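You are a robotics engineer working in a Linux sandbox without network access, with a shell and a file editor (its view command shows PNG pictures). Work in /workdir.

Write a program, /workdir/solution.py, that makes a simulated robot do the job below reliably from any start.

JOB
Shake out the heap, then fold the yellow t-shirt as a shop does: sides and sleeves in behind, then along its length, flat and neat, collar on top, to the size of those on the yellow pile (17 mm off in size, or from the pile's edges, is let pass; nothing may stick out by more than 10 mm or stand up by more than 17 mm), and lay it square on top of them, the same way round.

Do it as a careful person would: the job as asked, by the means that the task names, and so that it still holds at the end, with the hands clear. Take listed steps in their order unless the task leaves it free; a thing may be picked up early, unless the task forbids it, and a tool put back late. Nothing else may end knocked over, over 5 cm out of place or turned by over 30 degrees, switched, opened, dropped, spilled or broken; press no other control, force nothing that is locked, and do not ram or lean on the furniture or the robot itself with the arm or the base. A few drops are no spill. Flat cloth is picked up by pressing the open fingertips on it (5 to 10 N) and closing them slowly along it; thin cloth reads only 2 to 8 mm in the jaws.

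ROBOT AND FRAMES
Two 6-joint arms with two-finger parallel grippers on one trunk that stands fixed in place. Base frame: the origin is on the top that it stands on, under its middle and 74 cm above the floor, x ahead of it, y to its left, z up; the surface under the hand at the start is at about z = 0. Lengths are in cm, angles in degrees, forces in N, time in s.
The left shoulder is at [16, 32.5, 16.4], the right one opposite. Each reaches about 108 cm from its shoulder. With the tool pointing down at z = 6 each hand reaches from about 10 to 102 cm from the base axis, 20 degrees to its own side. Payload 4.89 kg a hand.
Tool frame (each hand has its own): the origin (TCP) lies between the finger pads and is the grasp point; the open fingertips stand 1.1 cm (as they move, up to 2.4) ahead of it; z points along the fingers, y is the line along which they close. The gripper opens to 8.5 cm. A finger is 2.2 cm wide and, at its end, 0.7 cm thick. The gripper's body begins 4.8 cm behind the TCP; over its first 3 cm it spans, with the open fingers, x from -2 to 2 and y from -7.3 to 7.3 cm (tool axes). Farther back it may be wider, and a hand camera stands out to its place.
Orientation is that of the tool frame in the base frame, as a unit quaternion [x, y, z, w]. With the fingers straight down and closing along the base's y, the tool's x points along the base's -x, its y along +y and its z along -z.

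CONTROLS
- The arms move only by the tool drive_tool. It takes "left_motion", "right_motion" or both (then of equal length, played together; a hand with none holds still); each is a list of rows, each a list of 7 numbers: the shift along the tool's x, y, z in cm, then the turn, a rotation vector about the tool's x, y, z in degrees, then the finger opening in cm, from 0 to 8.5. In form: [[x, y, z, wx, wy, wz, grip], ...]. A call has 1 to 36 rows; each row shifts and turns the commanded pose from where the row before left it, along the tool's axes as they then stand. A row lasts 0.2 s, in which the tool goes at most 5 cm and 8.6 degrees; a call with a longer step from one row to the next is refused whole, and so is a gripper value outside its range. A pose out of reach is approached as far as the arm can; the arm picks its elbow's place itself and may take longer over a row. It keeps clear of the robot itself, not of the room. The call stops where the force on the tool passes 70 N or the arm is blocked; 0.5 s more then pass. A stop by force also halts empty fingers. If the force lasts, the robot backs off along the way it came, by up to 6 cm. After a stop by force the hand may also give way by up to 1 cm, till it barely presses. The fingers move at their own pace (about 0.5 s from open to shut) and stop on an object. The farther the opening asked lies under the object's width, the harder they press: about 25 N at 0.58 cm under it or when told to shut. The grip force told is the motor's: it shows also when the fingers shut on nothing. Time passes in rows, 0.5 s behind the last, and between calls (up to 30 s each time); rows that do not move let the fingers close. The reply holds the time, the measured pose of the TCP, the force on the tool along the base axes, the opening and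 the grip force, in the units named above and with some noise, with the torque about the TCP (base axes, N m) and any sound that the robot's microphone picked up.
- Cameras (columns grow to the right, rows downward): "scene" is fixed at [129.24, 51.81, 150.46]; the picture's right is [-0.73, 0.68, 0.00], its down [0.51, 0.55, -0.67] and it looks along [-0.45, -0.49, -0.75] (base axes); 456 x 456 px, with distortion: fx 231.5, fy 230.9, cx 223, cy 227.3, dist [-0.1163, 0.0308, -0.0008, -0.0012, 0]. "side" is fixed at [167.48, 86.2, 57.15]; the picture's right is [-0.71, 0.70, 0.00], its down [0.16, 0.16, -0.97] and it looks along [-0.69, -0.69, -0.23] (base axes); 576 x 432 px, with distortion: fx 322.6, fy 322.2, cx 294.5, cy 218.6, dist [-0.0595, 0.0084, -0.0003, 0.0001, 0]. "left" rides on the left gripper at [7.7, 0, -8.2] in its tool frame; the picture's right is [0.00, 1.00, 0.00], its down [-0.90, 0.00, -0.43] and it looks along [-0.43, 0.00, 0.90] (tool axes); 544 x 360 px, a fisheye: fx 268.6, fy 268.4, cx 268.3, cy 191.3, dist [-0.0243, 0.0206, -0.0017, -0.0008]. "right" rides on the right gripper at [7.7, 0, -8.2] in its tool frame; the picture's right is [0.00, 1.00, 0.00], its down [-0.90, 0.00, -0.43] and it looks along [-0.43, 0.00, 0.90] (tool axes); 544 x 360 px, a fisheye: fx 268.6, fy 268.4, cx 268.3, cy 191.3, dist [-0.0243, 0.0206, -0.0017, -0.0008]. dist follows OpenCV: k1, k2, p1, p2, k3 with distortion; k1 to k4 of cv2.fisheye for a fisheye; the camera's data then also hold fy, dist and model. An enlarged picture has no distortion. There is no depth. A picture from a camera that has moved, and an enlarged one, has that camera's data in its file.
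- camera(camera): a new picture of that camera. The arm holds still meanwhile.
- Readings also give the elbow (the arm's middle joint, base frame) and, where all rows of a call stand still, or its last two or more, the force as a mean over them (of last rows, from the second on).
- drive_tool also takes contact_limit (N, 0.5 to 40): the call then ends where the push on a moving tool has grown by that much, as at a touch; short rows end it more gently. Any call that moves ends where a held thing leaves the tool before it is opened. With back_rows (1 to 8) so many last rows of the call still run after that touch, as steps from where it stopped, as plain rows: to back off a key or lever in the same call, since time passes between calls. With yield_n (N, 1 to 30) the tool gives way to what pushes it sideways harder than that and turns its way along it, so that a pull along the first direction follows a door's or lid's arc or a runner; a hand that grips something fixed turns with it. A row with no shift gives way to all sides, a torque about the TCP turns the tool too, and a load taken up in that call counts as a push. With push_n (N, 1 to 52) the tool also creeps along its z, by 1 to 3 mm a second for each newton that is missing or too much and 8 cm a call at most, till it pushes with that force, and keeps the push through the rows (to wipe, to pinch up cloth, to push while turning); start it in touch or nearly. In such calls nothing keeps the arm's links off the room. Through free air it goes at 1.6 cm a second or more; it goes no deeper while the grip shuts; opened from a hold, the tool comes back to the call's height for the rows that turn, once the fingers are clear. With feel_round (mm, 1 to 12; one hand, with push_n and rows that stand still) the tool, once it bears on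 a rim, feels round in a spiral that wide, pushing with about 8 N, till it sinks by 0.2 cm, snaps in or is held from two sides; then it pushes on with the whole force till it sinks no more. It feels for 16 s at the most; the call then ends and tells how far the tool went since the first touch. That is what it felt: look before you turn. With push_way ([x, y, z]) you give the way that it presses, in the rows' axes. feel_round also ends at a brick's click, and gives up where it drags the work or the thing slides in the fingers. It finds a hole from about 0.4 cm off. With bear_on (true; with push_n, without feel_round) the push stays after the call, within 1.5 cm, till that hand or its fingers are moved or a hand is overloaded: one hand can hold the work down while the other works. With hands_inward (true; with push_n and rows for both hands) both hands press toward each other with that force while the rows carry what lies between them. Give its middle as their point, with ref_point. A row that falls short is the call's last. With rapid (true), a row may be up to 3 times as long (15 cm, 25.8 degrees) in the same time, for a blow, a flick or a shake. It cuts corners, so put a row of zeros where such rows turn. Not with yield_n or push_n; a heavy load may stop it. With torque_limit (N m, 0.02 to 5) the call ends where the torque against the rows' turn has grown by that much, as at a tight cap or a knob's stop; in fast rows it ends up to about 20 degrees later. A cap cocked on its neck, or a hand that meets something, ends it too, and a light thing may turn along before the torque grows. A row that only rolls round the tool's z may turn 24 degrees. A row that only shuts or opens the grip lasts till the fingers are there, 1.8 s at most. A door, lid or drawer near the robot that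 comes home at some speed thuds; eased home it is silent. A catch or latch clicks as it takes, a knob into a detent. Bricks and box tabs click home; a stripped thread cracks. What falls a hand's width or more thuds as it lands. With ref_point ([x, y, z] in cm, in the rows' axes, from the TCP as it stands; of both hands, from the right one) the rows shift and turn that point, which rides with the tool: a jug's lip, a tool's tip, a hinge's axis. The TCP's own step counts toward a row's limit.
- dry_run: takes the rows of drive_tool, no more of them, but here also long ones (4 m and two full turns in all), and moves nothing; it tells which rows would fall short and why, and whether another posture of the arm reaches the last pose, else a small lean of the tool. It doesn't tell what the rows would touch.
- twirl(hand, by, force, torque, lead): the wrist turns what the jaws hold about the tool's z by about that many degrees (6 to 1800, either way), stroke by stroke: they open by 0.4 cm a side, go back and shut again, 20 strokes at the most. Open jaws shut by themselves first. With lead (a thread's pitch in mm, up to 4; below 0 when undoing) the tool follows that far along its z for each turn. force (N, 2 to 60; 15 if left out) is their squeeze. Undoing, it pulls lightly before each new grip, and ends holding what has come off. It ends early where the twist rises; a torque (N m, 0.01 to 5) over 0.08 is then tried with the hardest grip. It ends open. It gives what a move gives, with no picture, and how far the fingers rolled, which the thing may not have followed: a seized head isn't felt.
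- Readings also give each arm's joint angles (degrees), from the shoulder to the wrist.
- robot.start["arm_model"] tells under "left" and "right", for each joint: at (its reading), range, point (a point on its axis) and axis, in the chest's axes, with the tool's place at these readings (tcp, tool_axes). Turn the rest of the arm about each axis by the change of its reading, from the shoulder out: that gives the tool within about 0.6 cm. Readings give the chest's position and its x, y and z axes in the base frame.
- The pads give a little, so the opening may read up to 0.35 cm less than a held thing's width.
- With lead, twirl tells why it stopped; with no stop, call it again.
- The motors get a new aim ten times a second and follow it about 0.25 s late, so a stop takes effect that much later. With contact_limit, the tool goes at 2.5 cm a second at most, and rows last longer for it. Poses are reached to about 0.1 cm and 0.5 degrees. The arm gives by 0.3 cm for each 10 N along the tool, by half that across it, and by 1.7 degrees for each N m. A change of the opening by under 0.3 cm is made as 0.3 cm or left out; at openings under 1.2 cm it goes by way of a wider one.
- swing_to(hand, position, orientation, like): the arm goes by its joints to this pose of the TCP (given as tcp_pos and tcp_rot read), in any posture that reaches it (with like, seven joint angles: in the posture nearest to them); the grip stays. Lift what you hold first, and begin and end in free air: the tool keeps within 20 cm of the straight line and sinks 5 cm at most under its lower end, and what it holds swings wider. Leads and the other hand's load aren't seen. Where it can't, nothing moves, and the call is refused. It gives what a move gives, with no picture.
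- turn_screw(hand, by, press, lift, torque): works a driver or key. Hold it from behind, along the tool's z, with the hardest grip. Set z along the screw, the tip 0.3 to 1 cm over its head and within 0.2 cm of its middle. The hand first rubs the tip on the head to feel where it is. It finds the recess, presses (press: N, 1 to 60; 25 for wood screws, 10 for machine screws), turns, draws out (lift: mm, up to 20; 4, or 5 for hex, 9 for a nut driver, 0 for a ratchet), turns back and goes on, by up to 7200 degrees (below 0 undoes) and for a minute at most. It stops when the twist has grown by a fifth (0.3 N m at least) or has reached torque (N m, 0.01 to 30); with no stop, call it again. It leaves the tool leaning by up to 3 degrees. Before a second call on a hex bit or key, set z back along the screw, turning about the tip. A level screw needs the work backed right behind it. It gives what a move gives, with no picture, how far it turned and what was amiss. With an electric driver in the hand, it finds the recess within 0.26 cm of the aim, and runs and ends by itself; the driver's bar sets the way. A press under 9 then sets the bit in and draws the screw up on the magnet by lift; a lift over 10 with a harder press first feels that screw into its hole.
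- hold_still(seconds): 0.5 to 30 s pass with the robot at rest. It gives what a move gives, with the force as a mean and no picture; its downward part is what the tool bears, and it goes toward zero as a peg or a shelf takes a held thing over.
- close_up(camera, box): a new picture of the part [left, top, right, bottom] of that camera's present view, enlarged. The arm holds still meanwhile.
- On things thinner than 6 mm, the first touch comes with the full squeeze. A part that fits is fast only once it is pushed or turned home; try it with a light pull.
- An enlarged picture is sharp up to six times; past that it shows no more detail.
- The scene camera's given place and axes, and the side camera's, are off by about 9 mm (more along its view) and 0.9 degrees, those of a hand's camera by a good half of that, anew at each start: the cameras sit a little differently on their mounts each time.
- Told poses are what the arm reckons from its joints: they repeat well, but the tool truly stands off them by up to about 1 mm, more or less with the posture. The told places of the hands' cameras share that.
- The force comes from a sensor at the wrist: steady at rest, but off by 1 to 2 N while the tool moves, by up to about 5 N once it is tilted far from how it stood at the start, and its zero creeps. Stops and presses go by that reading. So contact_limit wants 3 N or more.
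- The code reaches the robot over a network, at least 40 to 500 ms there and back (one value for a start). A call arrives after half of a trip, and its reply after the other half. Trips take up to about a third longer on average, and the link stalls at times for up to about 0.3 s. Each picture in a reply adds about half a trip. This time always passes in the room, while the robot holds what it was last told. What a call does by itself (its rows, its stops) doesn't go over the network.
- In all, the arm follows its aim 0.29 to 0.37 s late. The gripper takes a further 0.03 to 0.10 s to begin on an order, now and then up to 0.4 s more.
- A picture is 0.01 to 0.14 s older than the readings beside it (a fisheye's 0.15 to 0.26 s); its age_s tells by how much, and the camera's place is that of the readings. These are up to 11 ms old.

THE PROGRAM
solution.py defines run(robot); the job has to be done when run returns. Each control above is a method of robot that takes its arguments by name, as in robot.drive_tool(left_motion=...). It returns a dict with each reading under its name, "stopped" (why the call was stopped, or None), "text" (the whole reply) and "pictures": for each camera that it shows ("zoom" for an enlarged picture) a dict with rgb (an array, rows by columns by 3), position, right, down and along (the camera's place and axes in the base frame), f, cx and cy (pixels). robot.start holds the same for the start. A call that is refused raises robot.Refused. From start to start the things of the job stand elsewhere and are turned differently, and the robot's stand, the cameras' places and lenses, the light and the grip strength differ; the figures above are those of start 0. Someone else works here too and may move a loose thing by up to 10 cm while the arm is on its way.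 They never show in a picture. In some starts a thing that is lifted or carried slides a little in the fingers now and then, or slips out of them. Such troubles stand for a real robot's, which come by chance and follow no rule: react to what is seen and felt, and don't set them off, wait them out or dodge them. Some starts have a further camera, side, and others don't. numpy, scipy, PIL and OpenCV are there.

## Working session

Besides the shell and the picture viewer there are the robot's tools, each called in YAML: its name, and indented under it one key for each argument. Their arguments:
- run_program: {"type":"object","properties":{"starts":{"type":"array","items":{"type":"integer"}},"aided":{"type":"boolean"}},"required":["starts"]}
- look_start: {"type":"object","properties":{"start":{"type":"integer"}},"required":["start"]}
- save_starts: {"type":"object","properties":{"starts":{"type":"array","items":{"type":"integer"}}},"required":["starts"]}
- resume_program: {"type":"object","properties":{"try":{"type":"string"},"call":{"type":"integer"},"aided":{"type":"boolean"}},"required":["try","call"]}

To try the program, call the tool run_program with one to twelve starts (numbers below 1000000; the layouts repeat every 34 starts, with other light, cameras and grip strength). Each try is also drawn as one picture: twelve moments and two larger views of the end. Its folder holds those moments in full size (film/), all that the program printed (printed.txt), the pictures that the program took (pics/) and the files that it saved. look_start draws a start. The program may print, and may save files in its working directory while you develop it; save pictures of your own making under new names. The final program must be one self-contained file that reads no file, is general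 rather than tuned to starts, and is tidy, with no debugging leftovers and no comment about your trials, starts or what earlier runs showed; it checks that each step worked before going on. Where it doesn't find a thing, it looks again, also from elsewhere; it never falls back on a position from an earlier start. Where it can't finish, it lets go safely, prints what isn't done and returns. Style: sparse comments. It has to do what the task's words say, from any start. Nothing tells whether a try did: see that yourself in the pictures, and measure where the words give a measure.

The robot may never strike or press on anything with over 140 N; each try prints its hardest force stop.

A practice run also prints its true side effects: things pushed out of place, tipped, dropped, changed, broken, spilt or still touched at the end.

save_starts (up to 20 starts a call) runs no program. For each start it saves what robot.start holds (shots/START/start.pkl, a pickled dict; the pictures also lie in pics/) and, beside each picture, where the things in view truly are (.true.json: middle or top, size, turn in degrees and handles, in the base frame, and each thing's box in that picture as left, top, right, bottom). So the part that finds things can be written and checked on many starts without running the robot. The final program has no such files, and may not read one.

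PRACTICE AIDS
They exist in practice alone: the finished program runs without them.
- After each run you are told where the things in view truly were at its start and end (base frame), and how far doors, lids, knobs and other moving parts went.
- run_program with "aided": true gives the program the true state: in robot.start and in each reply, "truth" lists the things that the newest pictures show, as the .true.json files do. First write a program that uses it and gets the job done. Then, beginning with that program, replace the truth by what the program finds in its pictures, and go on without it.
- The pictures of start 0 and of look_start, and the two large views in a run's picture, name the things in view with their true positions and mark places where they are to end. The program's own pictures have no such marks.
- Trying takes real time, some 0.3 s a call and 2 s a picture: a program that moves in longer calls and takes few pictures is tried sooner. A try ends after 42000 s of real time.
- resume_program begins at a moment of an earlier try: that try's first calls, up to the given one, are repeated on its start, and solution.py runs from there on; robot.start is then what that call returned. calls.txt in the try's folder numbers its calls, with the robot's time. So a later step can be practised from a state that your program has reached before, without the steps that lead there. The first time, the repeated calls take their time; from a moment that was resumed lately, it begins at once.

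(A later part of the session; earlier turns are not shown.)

View /workdir/view/g.png

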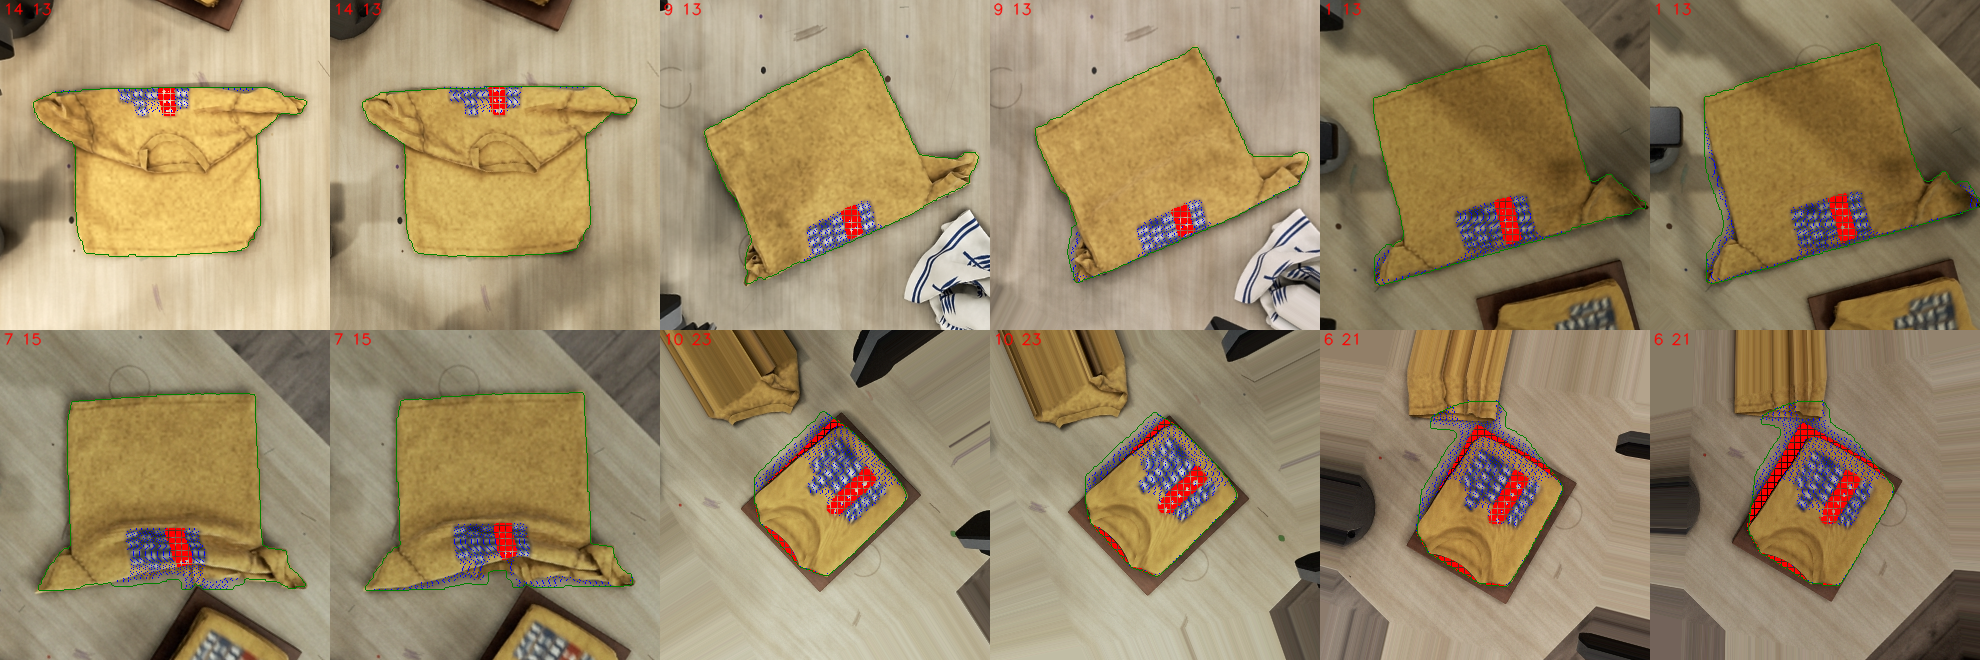

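```bash
cd /workdir && wc -l src/*.py tools/* && cat src/a_head.py src/b_kin.py src/c_rig.py
```

```text
    49 src/a_head.py
    82 src/b_kin.py
   132 src/c_rig.py
   179 src/d_view.py
    28 src/dev.py
   161 src/e_hands.py
   121 src/f_scene.py
   113 src/g_paths.py
   136 src/h_places.py
   209 src/i_eyes.py
   311 src/j_work.py
     2 tools/build.sh
    21 tools/cam.py
     6 tools/camdata.py
    30 tools/fake.py
     9 tools/grid.py
     6 tools/keys.py
    32 tools/lib.py
    15 tools/mast.py
    21 tools/montage0.py
    22 tools/montage1.py
    23 tools/relief.py
    32 tools/scn.py
    16 tools/seq.py
     5 tools/show.py
   104 tools/sim.py
    10 tools/t1.py
    16 tools/tdry.py
    13 tools/tk.py
    20 tools/top.py
  1924 total
"""Shakes out a heaped t-shirt, folds it as a shop does and lays it on the pile. Lengths are in cm."""
import itertools
import math

import cv2
import numpy as np
from scipy import ndimage
from scipy.optimize import least_squares
from scipy.spatial import cKDTree
from scipy.spatial.transform import Rotation

HANDS = ("left", "right")
OTHER = {"left": "right", "right": "left"}
UP = np.array([0.0, 0.0, 1.0])


def unit(v):
    v = np.asarray(v, float)
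    return v / np.maximum(np.linalg.norm(v, axis=-1, keepdims=True), 1e-9)


def dist(a, b):
    return float(np.linalg.norm(np.asarray(a, float) - b))


def heading(deg):
    return np.array([math.cos(math.radians(deg)), math.sin(math.radians(deg))])


def bearing(v):
    return math.degrees(math.atan2(v[1], v[0]))


def wrap(deg):
    return (deg + 180.0) % 360.0 - 180.0


def perp(v):
    return np.array([-v[1], v[0]])


def at(xy, z):
    return np.array([xy[0], xy[1], z], float)


def tool(yaw, lean=(0.0, 0.0)):
    """Fingers down, the camera looking along yaw; lean (degrees along x, y) tips the wrist that way."""
    upright = Rotation.from_euler("z", yaw, degrees=True).as_matrix() @ np.diag([-1.0, 1.0, -1.0])
    return Rotation.from_rotvec([-lean[1], lean[0], 0.0], degrees=True).as_matrix() @ upright


# ---------------------------------------------------------------- arm geometry

UPPER, FORE, OFFSET, WRIST, FLANGE = 42.5, 39.2, 13.4, 10.0, 24.2
MAST = np.array([[[0, 0, 0], [0, 0, 6]], [[-7, 0, 10], [4, 0, 10]], [[0, 0, 8], [-15, 0, 78]],
                 [[-13, 0, 78], [-13, 0, 90]]], float)
MAST_RADII = np.array([5.5, 4.5, 2.5, 6.0])
MAST_SLACK = np.array([0.5, 0.5, 1.0, 1.5, 2.0, 2.5, 2.5, 2.5, 2.5])
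LINK_RADII = np.array([7.5, 7.5, 5.5, 6.0, 4.5, 4.2, 4.2, 4.2, 2.2, 2.5, 1.5])


def segment_gaps(a, b):
    """Distances between the segments a (..., m, 2, dim) and b (..., n, 2, dim), as (..., m, n)."""
    a, b = (np.moveaxis(x, (-2, -1), (0, 1)).astype(np.float32, order="C") for x in (a[..., :, None, :, :], b[..., None, :, :, :]))
    u, v, w = a[1] - a[0], b[1] - b[0], [p - q for p, q in zip(a[0], b[0])]
    uu, vv, uv, uw, vw = (sum(p * q for p, q in zip(x, y)) for x, y in ((u, u), (v, v), (u, v), (u, w), (v, w)))
    s = np.clip((uv * vw - vv * uw) / np.maximum(uu * vv - uv * uv, 1e-3), 0, 1)
    t = np.clip((uv * s + vw) / (vv + 1e-6), 0, 1)
    s = np.clip((uv * t - uw) / (uu + 1e-6), 0, 1)
    return np.sqrt(sum((z + s * x - t * y) ** 2 for x, y, z in zip(u, v, w)))


class Arm:
    """Closed-form posture (elbow up) of one arm, with its links as capsules."""

    def __init__(self, start, hand):
        model = start["arm_model"][hand]
        self.base = np.array(model["point"][0]) + start["chest position"]
        self.side = model["axis"][0][2]
        self.limits = np.delete(np.array(model["range"]), 2, axis=0)

    def solve(self, pos, rot):
        """For arrays of poses: the joint angles, the links, and the room (cm) left by the arm's own limits."""
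        x, y, z = rot[..., 0], rot[..., 1], rot[..., 2]
        wrist = pos - FLANGE * z
        d = wrist - self.base
        radius = np.hypot(d[..., 0], d[..., 1])
        az = np.arctan2(d[..., 1], d[..., 0]) - self.side * np.arcsin(np.minimum(OFFSET / (radius + 1e-9), 1))
        out = np.stack([np.cos(az), np.sin(az), 0 * az], -1)
        across = self.side * np.cross(UP, out)
        axis5 = self.side * unit(np.cross(z, across))
        elbow_end = d - WRIST * axis5
        r, h = (elbow_end * out).sum(-1), elbow_end[..., 2]
        span = np.hypot(r, h)
        bend = np.arccos(np.clip((span ** 2 - UPPER ** 2 - FORE ** 2) / (2 * UPPER * FORE), -1, 1))
        lift = np.arctan2(r, h) - np.arctan2(FORE * np.sin(bend), UPPER + FORE * np.cos(bend))
        joints = np.degrees(np.stack([
            self.side * ((az + np.pi) % (2 * np.pi) - np.pi), lift, bend,
            lift + bend + np.arctan2(axis5[..., 2], (axis5 * out).sum(-1)),
            np.arccos(np.clip((z * across).sum(-1), -1, 1)),
            self.side * np.arctan2((axis5 * y).sum(-1), -(axis5 * x).sum(-1))], -1))
        base = self.base + 0 * pos
        elbow = base + UPPER * (np.sin(lift)[..., None] * out + np.cos(lift)[..., None] * UP)
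        knuckle = wrist - WRIST * axis5
        lens = pos + 7.7 * x - 9.0 * z
        links = np.stack([np.stack(ends, -2) for ends in (
            (base - 16 * UP, base + UP), (base, base + 15 * across), (base + 13.8 * across, elbow + 13.8 * across),
            (elbow + 15 * across, elbow + across), (elbow + 0.7 * across, knuckle - 12.7 * across),
            (knuckle - 14 * across, knuckle), (knuckle - 1.5 * axis5, wrist), (wrist - 1.5 * z, pos - 10 * z),
            (lens - 2 * y, lens + 2 * y), (pos - 6 * z - 4.5 * y, pos - 6 * z + 4.5 * y), (pos - 4 * z, pos + z))], -3)
        joint_room = np.minimum(joints - self.limits[:, 0], self.limits[:, 1] - joints)
        joint_room[..., 4] = np.minimum(joints[..., 4], 180 - joints[..., 4]) - 15
        own = segment_gaps(links[..., :3, :, :], links[..., 5:, :, :]) - LINK_RADII[:3, None] - LINK_RADII[5:]
        hand = segment_gaps(links[..., 4:5, :, :], links[..., 8:, :, :]) - LINK_RADII[4] - LINK_RADII[8:]
        mast = segment_gaps(MAST, links[..., 2:, :, :]) - MAST_RADII[:, None] - LINK_RADII[2:] + MAST_SLACK
        room = np.minimum.reduce([joint_room.min(-1) / 2, UPPER + FORE - span, radius - OFFSET - 3,
                                  own.min((-1, -2)), hand.min((-1, -2)), mast.min((-1, -2))])
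        return joints, links, room


def arms_gap(links_a, links_b):
    return (segment_gaps(links_a, links_b) - LINK_RADII[:, None] - LINK_RADII).min((-1, -2))


def arms_gaps(links_a, links_b, far=6.5):
    """The gap for each of one arm's postures with each of the other's; wide gaps are not worked out."""
    means = [links.mean(0) for links in (links_a, links_b)]
    spread = [np.linalg.norm(links - mean, axis=-1).max((0, 2)) + LINK_RADII for links, mean in zip((links_a, links_b), means)]
    m, n = np.nonzero(segment_gaps(*means) - spread[0][:, None] - spread[1] < far)
    gaps = segment_gaps(links_a.swapaxes(0, 1)[m], links_b.swapaxes(0, 1)[n])
    return (gaps - (LINK_RADII[m] + LINK_RADII[n])[:, None, None]).min(0, initial=far)


# ---------------------------------------------------------------- motion

class Trouble(Exception):
    """A step did not work."""


def pose(xy, z, yaw, grip, lean=(0.0, 0.0)):
    """A hand's state: place, yaw, lean along x and y, finger opening."""
    return np.array([xy[0], xy[1], z, yaw, lean[0], lean[1], grip], float)


def changed(state, shift=(0.0, 0.0), z=None, grip=None):
    state = state.copy()
    state[:len(shift)] += shift
    if z is not None:
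        state[2] = z
    if grip is not None:
        state[6] = grip
    return state


def rotations(states):
    flat = states.reshape(-1, 7)
    lean = Rotation.from_rotvec(np.stack([-flat[:, 5], flat[:, 4], 0 * flat[:, 0]], -1), degrees=True)
    turn = Rotation.from_euler("z", flat[:, 3], degrees=True)
    return ((lean * turn).as_matrix() * [-1.0, 1.0, -1.0]).reshape(states.shape[:-1] + (3, 3))


def densify(keys, step=4.6, turn=8.0):
    """Key states (n, 2, 7) of both hands, the first where they stand, to one state a row."""
    steps = np.broadcast_to(step, len(keys) - 1)
    rows = []
    for a, b, length in zip(keys, keys[1:], steps):
        d = b - a
        count = max(np.linalg.norm(d[:, :3], axis=1).max() / length, np.linalg.norm(d[:, 3:6], axis=1).max() / turn, 1)
        count = math.ceil(count - 1e-6)
        rows += [a + d * (k + 1) / count for k in range(count)]
    return np.array(rows)


class Rig:
    """Both arms, driven by states in the base frame."""

    def __init__(self, robot):
        self.robot = robot
        self.arms = [Arm(robot.start, hand) for hand in HANDS]
        self.random = np.random.default_rng(0)
        self.state = np.zeros((2, 7))
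        self.state[:, 6] = [8.5 if robot.start[hand + "_width"] > 1.5 else 0.0 for hand in HANDS]
        self.read(robot.start)

    def read(self, reply):
        self.reply = reply
        for i, hand in enumerate(HANDS):
            rot = Rotation.from_quat(reply[hand + "_tcp_rot"]).as_matrix()
            lean = unit(-rot[:2, 2]) * math.degrees(math.acos(min(1.0, -rot[2, 2])))
            yaw = bearing(-(tool(0, lean) @ tool(0).T).T[:2] @ rot[:, 0])
            joints = reply[hand + "_joint angles"]
            near = self.arms[i].side * (joints[0] - joints[6])
            give = 0.03 * max(0.0, reply[hand + "_wrist_force"][2] - 2.0)
            place = np.array(reply[hand + "_tcp_pos"]) - give * UP
            self.state[i, :6] = [*place, near + wrap(yaw - near), *lean]
        return reply

    def width(self, i):
        return self.reply[HANDS[i] + "_width"]

    def force(self, i):
        return np.array(self.reply[HANDS[i] + "_wrist_force"])

    def unwound(self, i, state):
        """The same state, with the yaw that lies within the wrist's range."""
        joints = self.arms[i].solve(state[:3], rotations(state))[0]
        near = self.arms[i].side * (joints[0] - joints[5])
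        return np.array([*state[:3], near + wrap(state[3] - near), *state[4:]])

    def room(self, states):
        """The least clearance at each pair of states (..., 2, 7)."""
        solved = [arm.solve(states[..., i, :3], rotations(states[..., i, :])) for i, arm in enumerate(self.arms)]
        return np.minimum(np.minimum(solved[0][2], solved[1][2]), arms_gap(solved[0][1], solved[1][1]))

    def play(self, rows, **options):
        """Sends the states (n, 2, 7) as rows; returns why the robot stopped, or None."""
        states = np.concatenate([self.state[None], rows])
        rots = rotations(states)
        motion = {}
        for i, hand in enumerate(HANDS):
            if np.ptp(states[:, i], axis=0).max() > 1e-6:
                before = rots[:-1, i].transpose(0, 2, 1)
                shifts = np.einsum("nij,nj->ni", before, np.diff(states[:, i, :3], axis=0))
                turns = Rotation.from_matrix(before @ rots[1:, i]).as_rotvec(degrees=True)
                motion[hand + "_motion"] = np.hstack([shifts, turns, np.clip(states[1:, i, 6:], 0, 8.5)])
        for first in range(0, len(rows) if motion else 0, 36):
            self.read(self.robot.drive_tool(**{k: m[first:first + 36].tolist() for k, m in motion.items()}, **options))
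            self.state[:, 6] = rows[first:first + 36][-1, :, 6]
            if self.reply["stopped"]:
                return self.reply["stopped"]
        return None

    def follow(self, keys, step=4.6, turn=8.0, **options):
        return self.play(densify(np.concatenate([self.state[None], keys]), step, turn), **options)

    def route(self, goal, floor=17.0):
        """Key states that take the hands to the goal, clear of the robot and above what lies on the table."""
        begin, end = self.state.copy(), goal.copy()
        moving = np.abs(goal - self.state)[:, :6].max(1) > 1.0
        for states in (begin, end):
            states[moving, 2] = np.maximum(states[moving, 2], floor)
        need = min(3.5, self.room(np.array([self.state, begin, end, goal])).min() - 0.3)
        middles = [[], [np.array([end[0], begin[1]])], [np.array([begin[0], end[1]])]]
        for attempt in range(240):
            if attempt >= len(middles):
                count = 1 + (attempt > 30) + (attempt > 120)
                vias = np.array([begin + (end - begin) * (k + 1) / (count + 1) for k in range(count)])
                for i in np.flatnonzero(moving):
                    for via in vias[:, i]:
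                        base = self.arms[i].base[:2]
                        way = heading(bearing(via[:2] - base) + self.random.uniform(-30, 30))
                        via[:3] = at(base + way * self.random.uniform(25, 45), self.random.uniform(25, 50))
                middles.append(list(vias))
            keys = np.array([self.state, begin, *middles[attempt], end, goal])
            if self.room(densify(keys)).min() >= need:
                return keys[1:][np.abs(np.diff(keys, axis=0)).max((1, 2)) > 1e-6]
        raise Trouble("no free way for the arms")

    def travel(self, left=None, right=None, floor=17.0):
        goal = np.array([self.state[i] if s is None else self.unwound(i, s) for i, s in enumerate((left, right))])
        keys = self.route(goal, floor)
        if len(keys) and (self.follow(keys) or np.abs(self.state - goal)[:, :3].max() > 2.5):
            raise Trouble("an arm did not get through")
```

```bash
cd /workdir && cat src/d_view.py src/e_hands.py
```

```text
# ---------------------------------------------------------------- pictures

class View:
    """A picture with its camera's place and lens."""

    def __init__(self, picture, hand=None):
        self.rgb = np.ascontiguousarray(picture["rgb"])
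        self.hand = hand
        self.told_place = np.array(picture["position"], float)
        self.told_axes = np.array([picture[k] for k in ("right", "down", "along")], float)
        self.place, self.axes = self.told_place, self.told_axes
        self.focal = np.array([picture["f"], picture.get("fy", picture["f"])])
        self.centre = np.array([picture["cx"], picture["cy"]])
        self.fisheye = picture["dist"] if picture.get("model") == "fisheye" else None
        self.clear = np.ones(self.rgb.shape[:2], np.uint8)

    def remount(self, error):
        """Corrects the told pose by the mount's shift (cm) and turn (degrees), in the camera's axes."""
        self.place = self.told_place + error[:3] @ self.told_axes
        self.axes = Rotation.from_rotvec(error[3:], degrees=True).as_matrix() @ self.told_axes

    def hide(self, links, radii):
        """Marks the pixels that these capsules cover."""
        height, width = self.clear.shape
        rays = self.rays(np.stack(np.meshgrid(np.arange(2, width, 5), np.arange(2, height, 5)), -1))
        length = np.minimum(self.place[2] / np.maximum(-rays[..., 2:], 1e-3), 200)
        sight = np.stack([self.place + rays, self.place + rays * length], -2)
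        free = ((segment_gaps(sight, links) > radii).all(-1) & (rays @ self.axes[2] > 0.5)).astype(np.uint8)
        self.clear = cv2.resize(cv2.erode(free, np.ones((3, 3))), (width, height), interpolation=cv2.INTER_NEAREST)

    def cover(self, corners):
        """Marks the pixels that a box with these corners covers."""
        local = (corners - self.place) @ self.axes.T
        if (local[:, 2] > 5).all():
            cv2.fillConvexPoly(self.clear, hull(self.project(local)).round().astype(np.int32), 0)

    def _bend(self, angle):
        return angle * (1 + sum(k * angle ** (2 * n + 2) for n, k in enumerate(self.fisheye)))

    def pixels(self, points):
        return self.project((np.asarray(points, float) - self.place) @ self.axes.T)

    def project(self, local):
        off = np.maximum(np.hypot(local[..., 0], local[..., 1]), 1e-9)
        angle = np.minimum(np.arctan2(off, local[..., 2]), 1.45)
        scale = (np.tan(angle) if self.fisheye is None else self._bend(angle)) / off
        return self.centre + self.focal * local[..., :2] * scale[..., None]

    def rays(self, pixels):
        flat = (np.asarray(pixels, float) - self.centre) / self.focal
        off = np.maximum(np.linalg.norm(flat, axis=-1), 1e-9)
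        if self.fisheye is None:
            angle = np.arctan(off)
        else:
            angles = np.linspace(0, 1.45, 300)
            angle = np.interp(off, self._bend(angles), angles)
        return np.concatenate([flat * (np.sin(angle) / off)[..., None], np.cos(angle)[..., None]], -1) @ self.axes

    def flat(self, grid, z=0.0):
        """The picture laid on a level plane, and where on it the camera saw anything."""
        uv = self.pixels(grid.points(z)).astype(np.float32)
        return (cv2.remap(self.rgb, uv, None, cv2.INTER_LINEAR, borderMode=cv2.BORDER_REPLICATE),
                cv2.remap(self.clear, uv, None, cv2.INTER_NEAREST) > 0)


class Grid:
    """A square map of the table; its columns run along x and its rows along y."""

    def __init__(self, centre, half, cell):
        self.origin, self.cell, self.size = np.asarray(centre, float)[:2] - half, cell, int(round(2 * half / cell))

    def points(self, z=0.0):
        ticks = np.arange(self.size) * self.cell
        x, y = np.meshgrid(self.origin[0] + ticks, self.origin[1] + ticks)
        return np.stack([x, y, z + 0 * x], -1)

    def xy(self, cells):
        return self.origin + np.asarray(cells, float) * self.cell

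    def cells(self, xy):
        return (np.asarray(xy, float)[..., :2] - self.origin) / self.cell

    def sample(self, image, xy):
        cells = self.cells(xy).reshape(-1, 2)
        values = ndimage.map_coordinates(np.asarray(image, np.float32), cells.T[::-1], order=1, mode="nearest")
        return values.reshape(np.shape(xy)[:-1])

    def fill(self, polygon):
        mask = np.zeros((self.size, self.size), np.uint8)
        return cv2.fillPoly(mask, [np.round(self.cells(polygon) * 16).astype(np.int32)], 1, shift=4) > 0

    def blur(self, image, sigma):
        return cv2.GaussianBlur(np.asarray(image, np.float32), (0, 0), sigma / self.cell)

    def depth(self, mask):
        """The distance to the mask's edge, positive inside."""
        inside, outside = (cv2.distanceTransform(m.astype(np.uint8), cv2.DIST_L2, 5) for m in (mask, ~mask))
        return np.clip(inside - outside - np.where(mask, 0.5, -0.5), -1e3, 1e3) * self.cell

    def grow(self, mask, by):
        return self.depth(mask) > -by

    def close(self, mask, by):
        """Fills gaps up to twice that wide or, below zero, removes parts that thin."""
        return self.grow(self.grow(mask, by), -by)

    def pieces(self, mask, least):
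        """The mask's connected parts of at least that area, the largest first."""
        labels, count = ndimage.label(mask)
        areas = np.bincount(labels.ravel(), minlength=count + 1)[1:] * self.cell ** 2
        return [labels == k + 1 for k in np.argsort(-areas) if areas[k] >= least]

    def outline(self, mask):
        contours = cv2.findContours(mask.astype(np.uint8), cv2.RETR_EXTERNAL, cv2.CHAIN_APPROX_NONE)[0]
        return self.xy(max(contours, key=cv2.contourArea)[:, 0])


def blockers(arms, states, hand):
    """The robot's capsules that can stand in the way of that hand's camera, for states (..., 2, 7)."""
    links, radii = [np.broadcast_to(MAST, states.shape[:-2] + MAST.shape)], [MAST_RADII + 0.5]
    for i, arm in enumerate(arms):
        place, rot = states[..., i, :3], rotations(states[..., i, :])
        count = 7 if i == hand else 9
        links.append(arm.solve(place, rot)[1][..., :count, :, :])
        radii.append(LINK_RADII[:count] + 0.7)
        for side in (1, -1):
            joints = place[..., None, :] + np.array([[0, 4.8, 1.2], [0, 5.6, -3], [0, 4.5, -7.5]]) * [1, side, 1] @ rot.swapaxes(-1, -2)
            links.append(np.stack([joints[..., :2, :], joints[..., 1:, :]], -3))
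            radii.append([1.5, 2.3])
    return np.concatenate(links, -3), np.concatenate(radii)


def grey(rgb):
    return np.log(rgb.astype(np.float32).mean(-1) + 12)


def calibrate(views):
    """The mount errors of both hand cameras, from spots that several views share."""
    grid, sift, found = Grid((20, 0), 95, 0.25), cv2.SIFT_create(1500, contrastThreshold=0.012), []
    for view in views:
        rgb, seen = view.flat(grid)
        keys = sift.detect(cv2.cvtColor(rgb, cv2.COLOR_RGB2GRAY), grid.grow(seen, -2).astype(np.uint8))
        upright = [cv2.KeyPoint(*place, size, 0) for place, size in sorted({(k.pt, k.size) for k in keys if k.size < 14})]
        keys, marks = sift.compute(cv2.cvtColor(rgb, cv2.COLOR_RGB2GRAY), upright)
        spots = grid.xy([k.pt for k in keys] or np.zeros((0, 2))) - 0.25 * grid.cell
        found.append((unit(np.c_[spots, np.zeros(len(spots))] - view.place) @ view.axes.T, marks))
    pairs = []
    for a, b in itertools.combinations(range(len(views)), 2):
        if min(len(found[a][0]), len(found[b][0])) > 2:
            pairs += [(a, b, found[a][0][m.queryIdx], found[b][0][m.trainIdx])
                      for m, n in cv2.BFMatcher().knnMatch(found[a][1], found[b][1], 2) if m.distance < 0.75 * n.distance]
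    if len(pairs) < 30:
        raise Trouble("the pictures share too few spots")
    first, second, ray_a, ray_b = (np.array(column) for column in zip(*pairs))

    def meet(errors):
        for view in views:
            view.remount(errors.reshape(2, 6)[view.hand])
        places, axes = np.array([v.place for v in views]), np.array([v.axes for v in views])
        u, v = np.einsum("ni,nij->nj", ray_a, axes[first]), np.einsum("ni,nij->nj", ray_b, axes[second])
        base, normal = places[second] - places[first], np.cross(u, v)
        reach = (np.cross(base, v) * normal).sum(-1) / ((normal ** 2).sum(-1) + 1e-9)
        return (base * unit(normal)).sum(-1) / np.maximum(reach, 20), places[first, 2] + reach * u[:, 2], reach

    errors = np.zeros(12)
    for gate, level in ((0.035, 0.0), (0.012, 1.2), (0.006, 0.5)):
        miss, height, reach = meet(errors)
        good = (np.abs(miss) < gate) & (reach > 25) & (height > -90)
        on_table = good & (np.abs(height) < level)

        def residuals(errors):
            miss, height, _ = meet(errors)
            return np.r_[miss[good] / 0.002, height[on_table] / 0.3, errors / 0.6]
        errors = least_squares(residuals, errors, loss="soft_l1").x
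    meet(errors)
    log("calibration", len(pairs), good.sum(), on_table.sum(), np.median(np.abs(miss[good])).round(4), errors.round(2))  # dev
    return errors.reshape(2, 6)


# ---------------------------------------------------------------- planning for two hands that hold cloth

REACH = 2.4
LEANS = np.array([(a, b) for a in range(-75, 76, 15) for b in range(-75, 76, 15) if math.hypot(a, b) < 80], float)
NUDGES = np.array(list(itertools.product((-10, -5, 0, 5, 10), repeat=2)), float)
FLIPS = list(itertools.product((0, 180), repeat=2))
TWISTS = list(itertools.product(range(0, 360, 30), repeat=2))


def finger_reach(opening):
    return math.sqrt(32.66 - (opening / 2 - 0.6) ** 2) - 3.3


def fingertips(states):
    return states[..., :3] + REACH * rotations(states)[..., 2]


def touching_corner(states):
    """Where a leaning fingertip meets the table, from its middle, in the tool's axes."""
    return -0.7 * np.tanh(4 * rotations(states)[..., 2, :1]) * [1, 0, 0]


def strain(room):
    return 0.15 * np.maximum(0, 6.5 - room) ** 2 + 40 * np.maximum(0, 3.3 - room)


class Path:
    """Marks for both hands: states whose places are the fingertips' and whose leans are only wished for."""

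    def __init__(self):
        self.marks, self.stages, self.weights = [], [], []

    def add(self, stage, tips, angle, grip=0.0, roll=(0.0, 0.0), weight=0.25):
        """The hands face each other along the angle, which points from the right one to the left."""
        splay = 12 * heading(angle)
        mark = np.array([[*tips[0], angle - 180, *(roll + splay), grip], [*tips[1], angle, *(roll - splay), grip]])
        last = self.marks[-1] if self.marks else mark
        count = math.ceil(max(np.linalg.norm(mark[:, :3] - last[:, :3], axis=1).max() / 11, 1))
        self.marks += [last + (mark - last) * (k + 1) / count for k in range(count)]
        self.stages += [stage] * count
        self.weights += [0.25] * (count - 1) + [weight]

    def hold(self, stage, centre, z, angle, gap, **options):
        reach = gap / 2 * heading(angle)
        self.add(stage, [at(centre + reach, z), at(centre - reach, z)], angle, **options)

    def carry(self, stage, centre, z, angle, gap):
        """Goes to that hold, turning the line between the hands on the way."""
        left, right = self.marks[-1][:, :3]
        begun = self.marks[-1][1, 3]
        begin = np.array([*(left + right) / 2, begun + wrap(bearing(left - right) - begun), dist(left, right)])
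        change = np.array([*centre, z, angle, gap]) - begin
        count = math.ceil(max(np.linalg.norm(change[:3]) + abs(change[3]) * gap / 115, abs(change[3]) / 2, 1) / 11)
        for share in np.arange(1, count + 1) / count:
            x, y, height, turn, apart = begin + change * [share, share, math.sqrt(share), share, share]
            self.hold(stage, np.array([x, y]), height, turn, apart)


class Plan:
    def __init__(self, cost, states=None, stages=(), twists=None):
        self.cost, self.states, self.stages, self.twists = cost, states, np.array(stages), twists

    def __getitem__(self, stage):
        return self.states[self.stages == stage].copy()


NO_PLAN = Plan(np.inf)


def cheapest_way(own, moves, pairs):
    """One choice a mark for each hand, at the least sum of their own, moving and shared costs."""
    if not pairs:
        return [np.array(x) for x in zip(*(cheapest_chain(own[i], moves[i]) for i in (0, 1)))]
    total, steps = own[0][0][:, None] + own[1][0] + pairs.get(0, 0), []
    for k in range(1, len(own[0])):
        first = total[:, None, :] + moves[0][k - 1][:, :, None]
        second = first.min(0)[:, :, None] + moves[1][k - 1][None]
        steps.append((first.argmin(0), second.argmin(1)))
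        total = second.min(1) + own[0][k][:, None] + own[1][k] + pairs.get(k, 0)
    chain = [np.unravel_index(total.argmin(), total.shape)]
    for first, second in steps[::-1]:
        right = second[chain[-1]]
        chain.append((first[chain[-1][0], right], right))
    return np.array([total.min()]), np.array(chain[::-1]).T


def cheapest_chain(own, moves):
    total, steps = own[0], []
    for cost, move in zip(own[1:], moves):
        steps.append((total[:, None] + move).argmin(0))
        total = (total[:, None] + move).min(0) + cost
    chain = [total.argmin()]
    for step in steps[::-1]:
        chain.append(step[chain[-1]])
    return total.min(), chain[::-1]


class Planner:
    """Leans and turns the hands along a path so that the arms keep clear of the robot and of the scene."""

    def __init__(self, rig, scene):
        self.rig, self.scene = rig, scene

    def options(self, i, path, twist, leans):
        """States, links, costs and costs of moving on, for leans (marks, n, 2) along and across the hand's yaw."""
        marks = np.array(path.marks)
        states = np.repeat(marks[:, i, None], leans.shape[1], axis=1)
        odd = wrap(2 * twist) / 2
        lifted = np.cumsum(~np.isin(path.stages, ("now", "above", "pinch"))) / (path.stages.count("lift") + 1e-9)
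        states[..., 3] += (twist - odd * np.minimum(lifted, 1))[:, None]
        yaw = np.radians(states[..., 3:4])
        states[..., 4:6] = leans * np.cos(yaw) + leans[..., ::-1] * [-1, 1] * np.sin(yaw)
        rots = rotations(states)
        states[..., :3] -= REACH * rots[..., 2]
        _, links, room = self.rig.arms[i].solve(states[..., :3], rots)
        cost = strain(np.minimum(room, self.scene.headroom(links) + 2.5))
        cost += np.array(path.weights)[:, None] * ((states[..., 4:6] - marks[:, i, None, 4:6]) ** 2).sum(-1) / 900
        cost += 1e3 * (np.isin(path.stages, ("above", "pinch"))[:, None] & (leans[..., 1] != 0))
        tops = np.stack([marks[:, 0, :3], marks[:, :, :3].mean(1), marks[:, 1, :3]], 1)
        curtain = segment_gaps(links[:, :, :4], np.stack([tops, tops * [1, 1, 0]], 2)[:, None]) - LINK_RADII[:4, None]
        cost += 0.1 * np.maximum(0, 3 - curtain.min((-1, -2))) ** 2
        jumps = np.linalg.norm(leans[:-1, :, None] - leans[1:, None], axis=-1)
        moves = (jumps / 40) ** 2 + 1e3 * (jumps > 22)
        return states, links, cost, moves

    def together(self, sides, bound):
        pairs = {}
        while True:
            costs, chain = cheapest_way([side[2] for side in sides], [side[3] for side in sides], pairs)
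            if costs.sum() >= bound:
                return np.inf, chain
            links = [side[1][np.arange(len(picks)), picks] for side, picks in zip(sides, chain)]
            tight = [k for k in np.flatnonzero(arms_gap(*links) < 6) if k not in pairs]
            if not tight:
                return costs.sum(), chain
            pairs.update({k: strain(arms_gaps(sides[0][1][k], sides[1][1][k])) for k in tight})

    def plans(self, path, twists, bound):
        """Plans for these turns of the two hands about their own axes, the cheapest first."""
        coarse = np.broadcast_to(LEANS, (len(path.marks), *LEANS.shape))
        sides = [{twist: self.options(i, path, twist, coarse) for twist in {pair[i] for pair in twists}} for i in (0, 1)]
        alone = [{twist: cheapest_chain(*side[2:])[0] for twist, side in choices.items()} for choices in sides]
        extra = {pair: sum(0.5 * abs(heading(t)[1]) + 0.3 * (abs(wrap(t)) > 90) for t in pair) for pair in twists}
        found = []
        for least, pair in sorted((alone[0][pair[0]] + alone[1][pair[1]] + extra[pair], pair) for pair in twists):
            cost, chain = self.together([sides[i][pair[i]] for i in (0, 1)], 2 * bound + 5) if least < 2 * bound else (np.inf, None)
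            if cost < np.inf:
                fine = [self.options(i, path, pair[i], LEANS[chain[i]][:, None] + NUDGES) for i in (0, 1)]
                cost, chain = self.together(fine, bound)
                states = np.stack([side[0][np.arange(len(picks)), picks] for side, picks in zip(fine, chain)], 1)
                if "pinch" in path.stages:
                    states[..., :3] -= np.einsum("khij,hj->khi", rotations(states), touching_corner(states[1]))
                if cost < bound and self.rig.room(densify(states)).min() > 2.8:
                    found.append(Plan(cost + extra[pair], states, path.stages, pair))
                    bound = min(bound, cost + 2.0 * (len(twists) > 4))
        return sorted(found, key=lambda plan: plan.cost)

    def fit(self, path, twists=FLIPS, bound=150.0):
        return (self.plans(path, twists, bound) + [NO_PLAN])[0]
```

```bash
cd /workdir && cat src/f_scene.py src/g_paths.py
```

```text
# ---------------------------------------------------------------- the table and what lies on it

MAP = Grid((15, 0), 100, 0.5)


def find_table(views):
    """The corners of the rectangle whose edges all views agree on."""
    total, count = np.zeros((2, MAP.size, MAP.size), np.float32), np.zeros((MAP.size, MAP.size), np.float32)
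    for view in views:
        rgb, seen = view.flat(MAP)
        slopes = np.array(np.gradient(MAP.blur(grey(rgb), 0.5))[::-1])
        total += seen * slopes / (np.hypot(*slopes) + 0.015)
        count += seen
    edge, known = total / np.maximum(count, 2), count > 0
    ticks, best = np.arange(-120, 120, 0.5), (-np.inf, None)

    def evidence(angle):
        axes = np.array([heading(angle), heading(angle + 90)])
        turned = np.stack(np.meshgrid(ticks, ticks, indexing="ij"), -1) @ axes
        cells = MAP.cells(turned).astype(np.float32)
        x, y, seen = (cv2.remap(layer, cells, None, cv2.INTER_LINEAR) for layer in (*edge, known.astype(np.float32)))
        return axes, [np.abs(x * axes[0, 0] + y * axes[0, 1]), np.abs(x * axes[1, 0] + y * axes[1, 1]).T], [seen, seen.T]

    angles = np.arange(0, 90, 0.5)
    sharpness = [sum(np.sort((layer ** 2).sum(1))[-6:].sum() for layer in evidence(a)[1]) for a in angles]
    axes, layers, seen = evidence(angles[np.argmax(sharpness)])
    lines = []
    for layer in layers:
        profile = (layer ** 2).sum(1)
        peaks = np.flatnonzero(profile == ndimage.maximum_filter1d(profile, 7))
        peaks = peaks[np.argsort(-profile[peaks])]
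        lines += [peaks[ticks[peaks] < -2][:6], peaks[ticks[peaks] > 2][:6]]
    sums = [np.cumsum(ndimage.maximum_filter1d(layer, 3, axis=0) - 0.3 * s, axis=1) for layer, s in zip(layers, seen)]
    for a, b, c, d in itertools.product(*lines):
        score = (sums[0][[a, b], d] - sums[0][[a, b], c]).sum() + (sums[1][[c, d], b] - sums[1][[c, d], a]).sum()
        score -= 0.3 * (b - a + d - c)
        if score > best[0] and min(b - a, d - c) > 100:
            best = (score, ticks[[[a, c], [b, c], [b, d], [a, d]]] @ axes)
    log("table", best[0], best[1].round().tolist())  # dev
    if best[0] < 0:
        raise Trouble("the table's edges were not found")
    return best[1]


def colours(rgb, table):
    """What is yellow and what is red in a picture, told against the bare table in that picture."""
    if table.sum() < 100:
        return np.zeros((2, *table.shape), bool)
    red, green, blue = np.moveaxis(np.log(cv2.GaussianBlur(rgb, (0, 0), 0.8).astype(np.float32) + 8), -1, 0)
    yellow, red = green - blue - 0.8 * (red - green), red - green - 0.3 * (green - blue)
    bare = table & (yellow < np.percentile(yellow[table], 15) + 0.12)
    yellow, red = yellow - np.median(yellow[bare]), red - np.median(red[bare])
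    strong = yellow[table & (yellow > 0.16)]
    return yellow > max(0.12, 0.45 * np.median(strong) if len(strong) > 100 else 0.16), red > 0.11


def votes(masks, seen):
    """For each cell, the share of the views seeing it that put it in the mask."""
    return np.sum(np.array(masks) & seen, axis=0) / np.maximum(np.sum(seen, axis=0), 1)


def hull(points):
    return cv2.convexHull(np.asarray(points, np.float32))[:, 0].astype(float)


def find_things(views, table):
    """The footprints of the yellow things and of all others."""
    yellow, busy, seen = [], [], []
    for view in views:
        rgb, clear = view.flat(MAP, 2.0)
        clear &= MAP.grow(table, -2)
        yellow.append(ndimage.binary_fill_holes(MAP.close(colours(rgb, clear)[0], 1.5)))
        sharp = np.hypot(*np.gradient(grey(rgb))) > 0.06
        busy.append(MAP.blur(sharp & clear, 2.0) > 0.12 * MAP.blur(clear, 2.0))
        seen.append(clear)
    yellow = [MAP.fill(hull(MAP.outline(piece))) for piece in MAP.pieces(MAP.close(votes(yellow, seen) > 0.6, -1), 60)]
    busy = votes(busy, seen) > 0.8
    for piece in yellow:
        busy &= ~MAP.grow(piece, 6)
    others = MAP.pieces(MAP.close(MAP.close(busy, 2), -3), 50)
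    return yellow, [MAP.fill(hull(MAP.outline(piece))) for piece in others]


class Box:
    """A level rectangle with a front: the pile's top, whose collar lies along `way`."""

    def __init__(self, centre, way, length, width, top):
        self.centre, self.way, self.length, self.width, self.top = centre, way, length, width, top

    def corners(self, margin=0.0):
        signs = np.array([(1, 1), (-1, 1), (-1, -1), (1, -1)])
        return self.centre + signs * [self.length / 2 + margin, self.width / 2 + margin] @ [self.way, perp(self.way)]


class Scene:
    """The table and what has to be left alone on it."""

    def __init__(self, rig, table, others):
        self.table, self.others = table, others
        self.feet = [(arm.base[:2], 8.5) for arm in rig.arms] + [(np.zeros(2), 6.0)]
        self.set_pile(None)

    def set_pile(self, pile):
        self.pile = pile
        things = [(mask, 10.0) for mask in self.others]
        if pile:
            things.append((MAP.fill(pile.corners(1.5)), pile.top))
        free = self.table.copy()
        self.height = np.zeros(free.shape, np.float32)
        for mask, top in things:
            free &= ~mask
            self.height = np.maximum(self.height, np.clip(top + 1.5 * (MAP.depth(mask) + 1.5), 0, top))
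        for centre, radius in self.feet:
            free &= np.linalg.norm(MAP.points()[..., :2] - centre, axis=-1) > radius
        self.free = MAP.depth(free)

    def headroom(self, links):
        ends = links[..., 4:10, :, :]
        return (ends[..., 2] - LINK_RADII[4:10, None] - MAP.sample(self.height, ends[..., :2])).min((-1, -2))


# ---------------------------------------------------------------- the shirt and the ways it is handled

# Shirt coordinates: u runs from the collar to the hem, v across.
LENGTH, HALF_WIDTH = 41.5, 16.0
HALF_OUTLINE = [(0, 5.4), (4.3, 14.3), (9.5, 24.5), (17.7, 19.8), (17.2, HALF_WIDTH), (LENGTH, HALF_WIDTH)]
OUTLINE = np.array(HALF_OUTLINE + [(u, -v) for u, v in HALF_OUTLINE[::-1]])
SLEEVE_GRIP, HEM_GRIP, SHOULDER_U = np.array([10.0, 23.0]), np.array([39.7, 14.9]), 2.6
SLEEVE_SPAN, HEM_SPAN = 43.0, 30.0
HANG, LAY_BACK, LAY_CURVE = 44.0, 46.0, [(40, 37), (28, 28), (7, 4.5), (0, 1.0)]


class Frame:
    """Shirt coordinates laid on the table."""

    def __init__(self, origin, angle):
        self.origin, self.angle = np.asarray(origin, float), angle
        self.axes = np.array([heading(angle), heading(angle + 90)])

    def xy(self, uv):
        return self.origin + np.asarray(uv, float) @ self.axes

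    def uv(self, xy):
        return (np.asarray(xy, float) - self.origin) @ self.axes.T


def hand_line(angle):
    """The bearing from the right hand to the left, counted so that turning between two of them never crosses the arms."""
    return 90 + wrap(angle - 90)


def pinch_path(points, z, angle, opening):
    path = Path()
    path.add("above", [at(point, z + 7) for point in points], angle, opening)
    path.add("pinch", [at(point, z) for point in points], angle, weight=1.5)
    return path


def leave(path, way, opening, wipe):
    tips, angle = path.marks[-1][:, :3], path.marks[-1][1, 3]
    roll = path.marks[-1][:, 4:6].mean(0)
    path.add("open", tips + 0.1 * UP, angle, opening, roll)
    path.add("wipe", tips + wipe, angle, opening, roll)
    path.add("rise", tips + wipe + at(way, 5), angle, opening, roll)


class Lay:
    """Where hanging cloth is laid out: the hands end at `end`, going along `angle`, the left one on that side."""

    def __init__(self, end, angle, side, cost=0.0):
        self.end, self.way, self.side, self.cost = end, heading(angle), side, cost
        self.line = hand_line(angle + 90 * side)
        self.top = end - LAY_BACK * self.way

    def finish(self, path, gap):
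        path.hold("stretch", self.top, HANG, self.line, gap)
        path.hold("shake", self.top, HANG - 10, self.line, gap)
        path.hold("shake", self.top, HANG, self.line, gap)
        for back, z in LAY_CURVE:
            path.hold("lay", self.end - back * self.way, z, self.line, gap)
        path.weights[-1] = 1.0
        leave(path, self.way, 3.0, at(1.5 * self.way, 1.0))
        return path

    def path_from(self, points, opening, gap):
        line = hand_line(bearing(points[0] - points[1]))
        path = pinch_path(points, 0.0, line, opening)
        path.add("lift", [at(point, 6) for point in points], line)
        path.carry("lift", self.top, HANG, self.line, min(max(dist(*points) - 2, 20), gap - 2))
        return self.finish(path, gap)


def side_fold_path(frame, grips, crease, order):
    """Takes the sleeve and the hem corner (u, v) over the crease; with order 1 the left hand has the hem."""
    grips, opening, side = np.array(grips)[::-order], 2.5, np.sign(crease)
    line, inward = hand_line(frame.angle + 90 - 90 * order), -side * frame.axes[1]
    path = pinch_path(frame.xy(grips), 0.0, line, opening)
    radius = np.abs(grips[:, 1] - crease) - opening / 2
    feet = frame.xy(np.c_[grips[:, 0], [crease, crease]])
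    for turn in (30, 60, 90, 120, 150, 180):
        across, up = heading(turn)
        heights = 0.5 + 0.9 * radius * up + turn / 180
        path.add("fold", np.c_[feet - np.outer(radius * across, inward), heights], line, roll=inward * turn / 5)
    path.weights[-1] = 1.0
    leave(path, inward, 2.5, at(1.5 * inward, 1.0))
    return path


def pile_keys(path, pile, side, gap, length):
    """Lays the hanging strip on the pile: the hem first, then the collar over it."""
    line, hang = hand_line(bearing(pile.way) + 90 * side), length - SHOULDER_U + 1.2
    collar = pile.centre + pile.way * (pile.length / 2 - 0.3)
    crease = pile.length - 0.6
    touch = 2 * crease + 3.6 - length
    (path.carry if path.marks else path.hold)("lift", collar - touch * pile.way, pile.top + hang + 1.5, line, gap)
    for back, height, roll in ((touch, hang - 1.5, 0), (touch + 5, hang - 5, 0), (touch + 11, hang - 11, 0),
                               (crease + 1, crease - 1, 0), (crease - 4, crease - 3.5, 5), (crease - 10.5, crease - 7.5, 15),
                               (6.3, 8.5, 25), (SHOULDER_U + 0.2, 1.8, 35)):
        path.hold("lay", collar - back * pile.way, pile.top + height, line, gap, roll=roll * pile.way)
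    path.weights[-1] = 1.5
    leave(path, 0.2 * pile.way, 1.6, at(2.8 * pile.way, 0.4))
    return path


def place_path(frame, grips, length, pile, side):
    """Lifts the strip by its shoulders (u, v) and takes it to the pile."""
    grips = np.array(grips)[::side]
    line, gap = hand_line(frame.angle + 90 * side), dist(*grips) - 0.3
    path = pinch_path(frame.xy(grips), 0.4, line, 3.5)
    for along, height in ((2.5, 5), (11, 19), (19, 32), (24, length + 1)):
        path.hold("lift", frame.xy(grips.mean(0) + [along, 0]), height, line, gap)
    return pile_keys(path, pile, side, gap, length)
```

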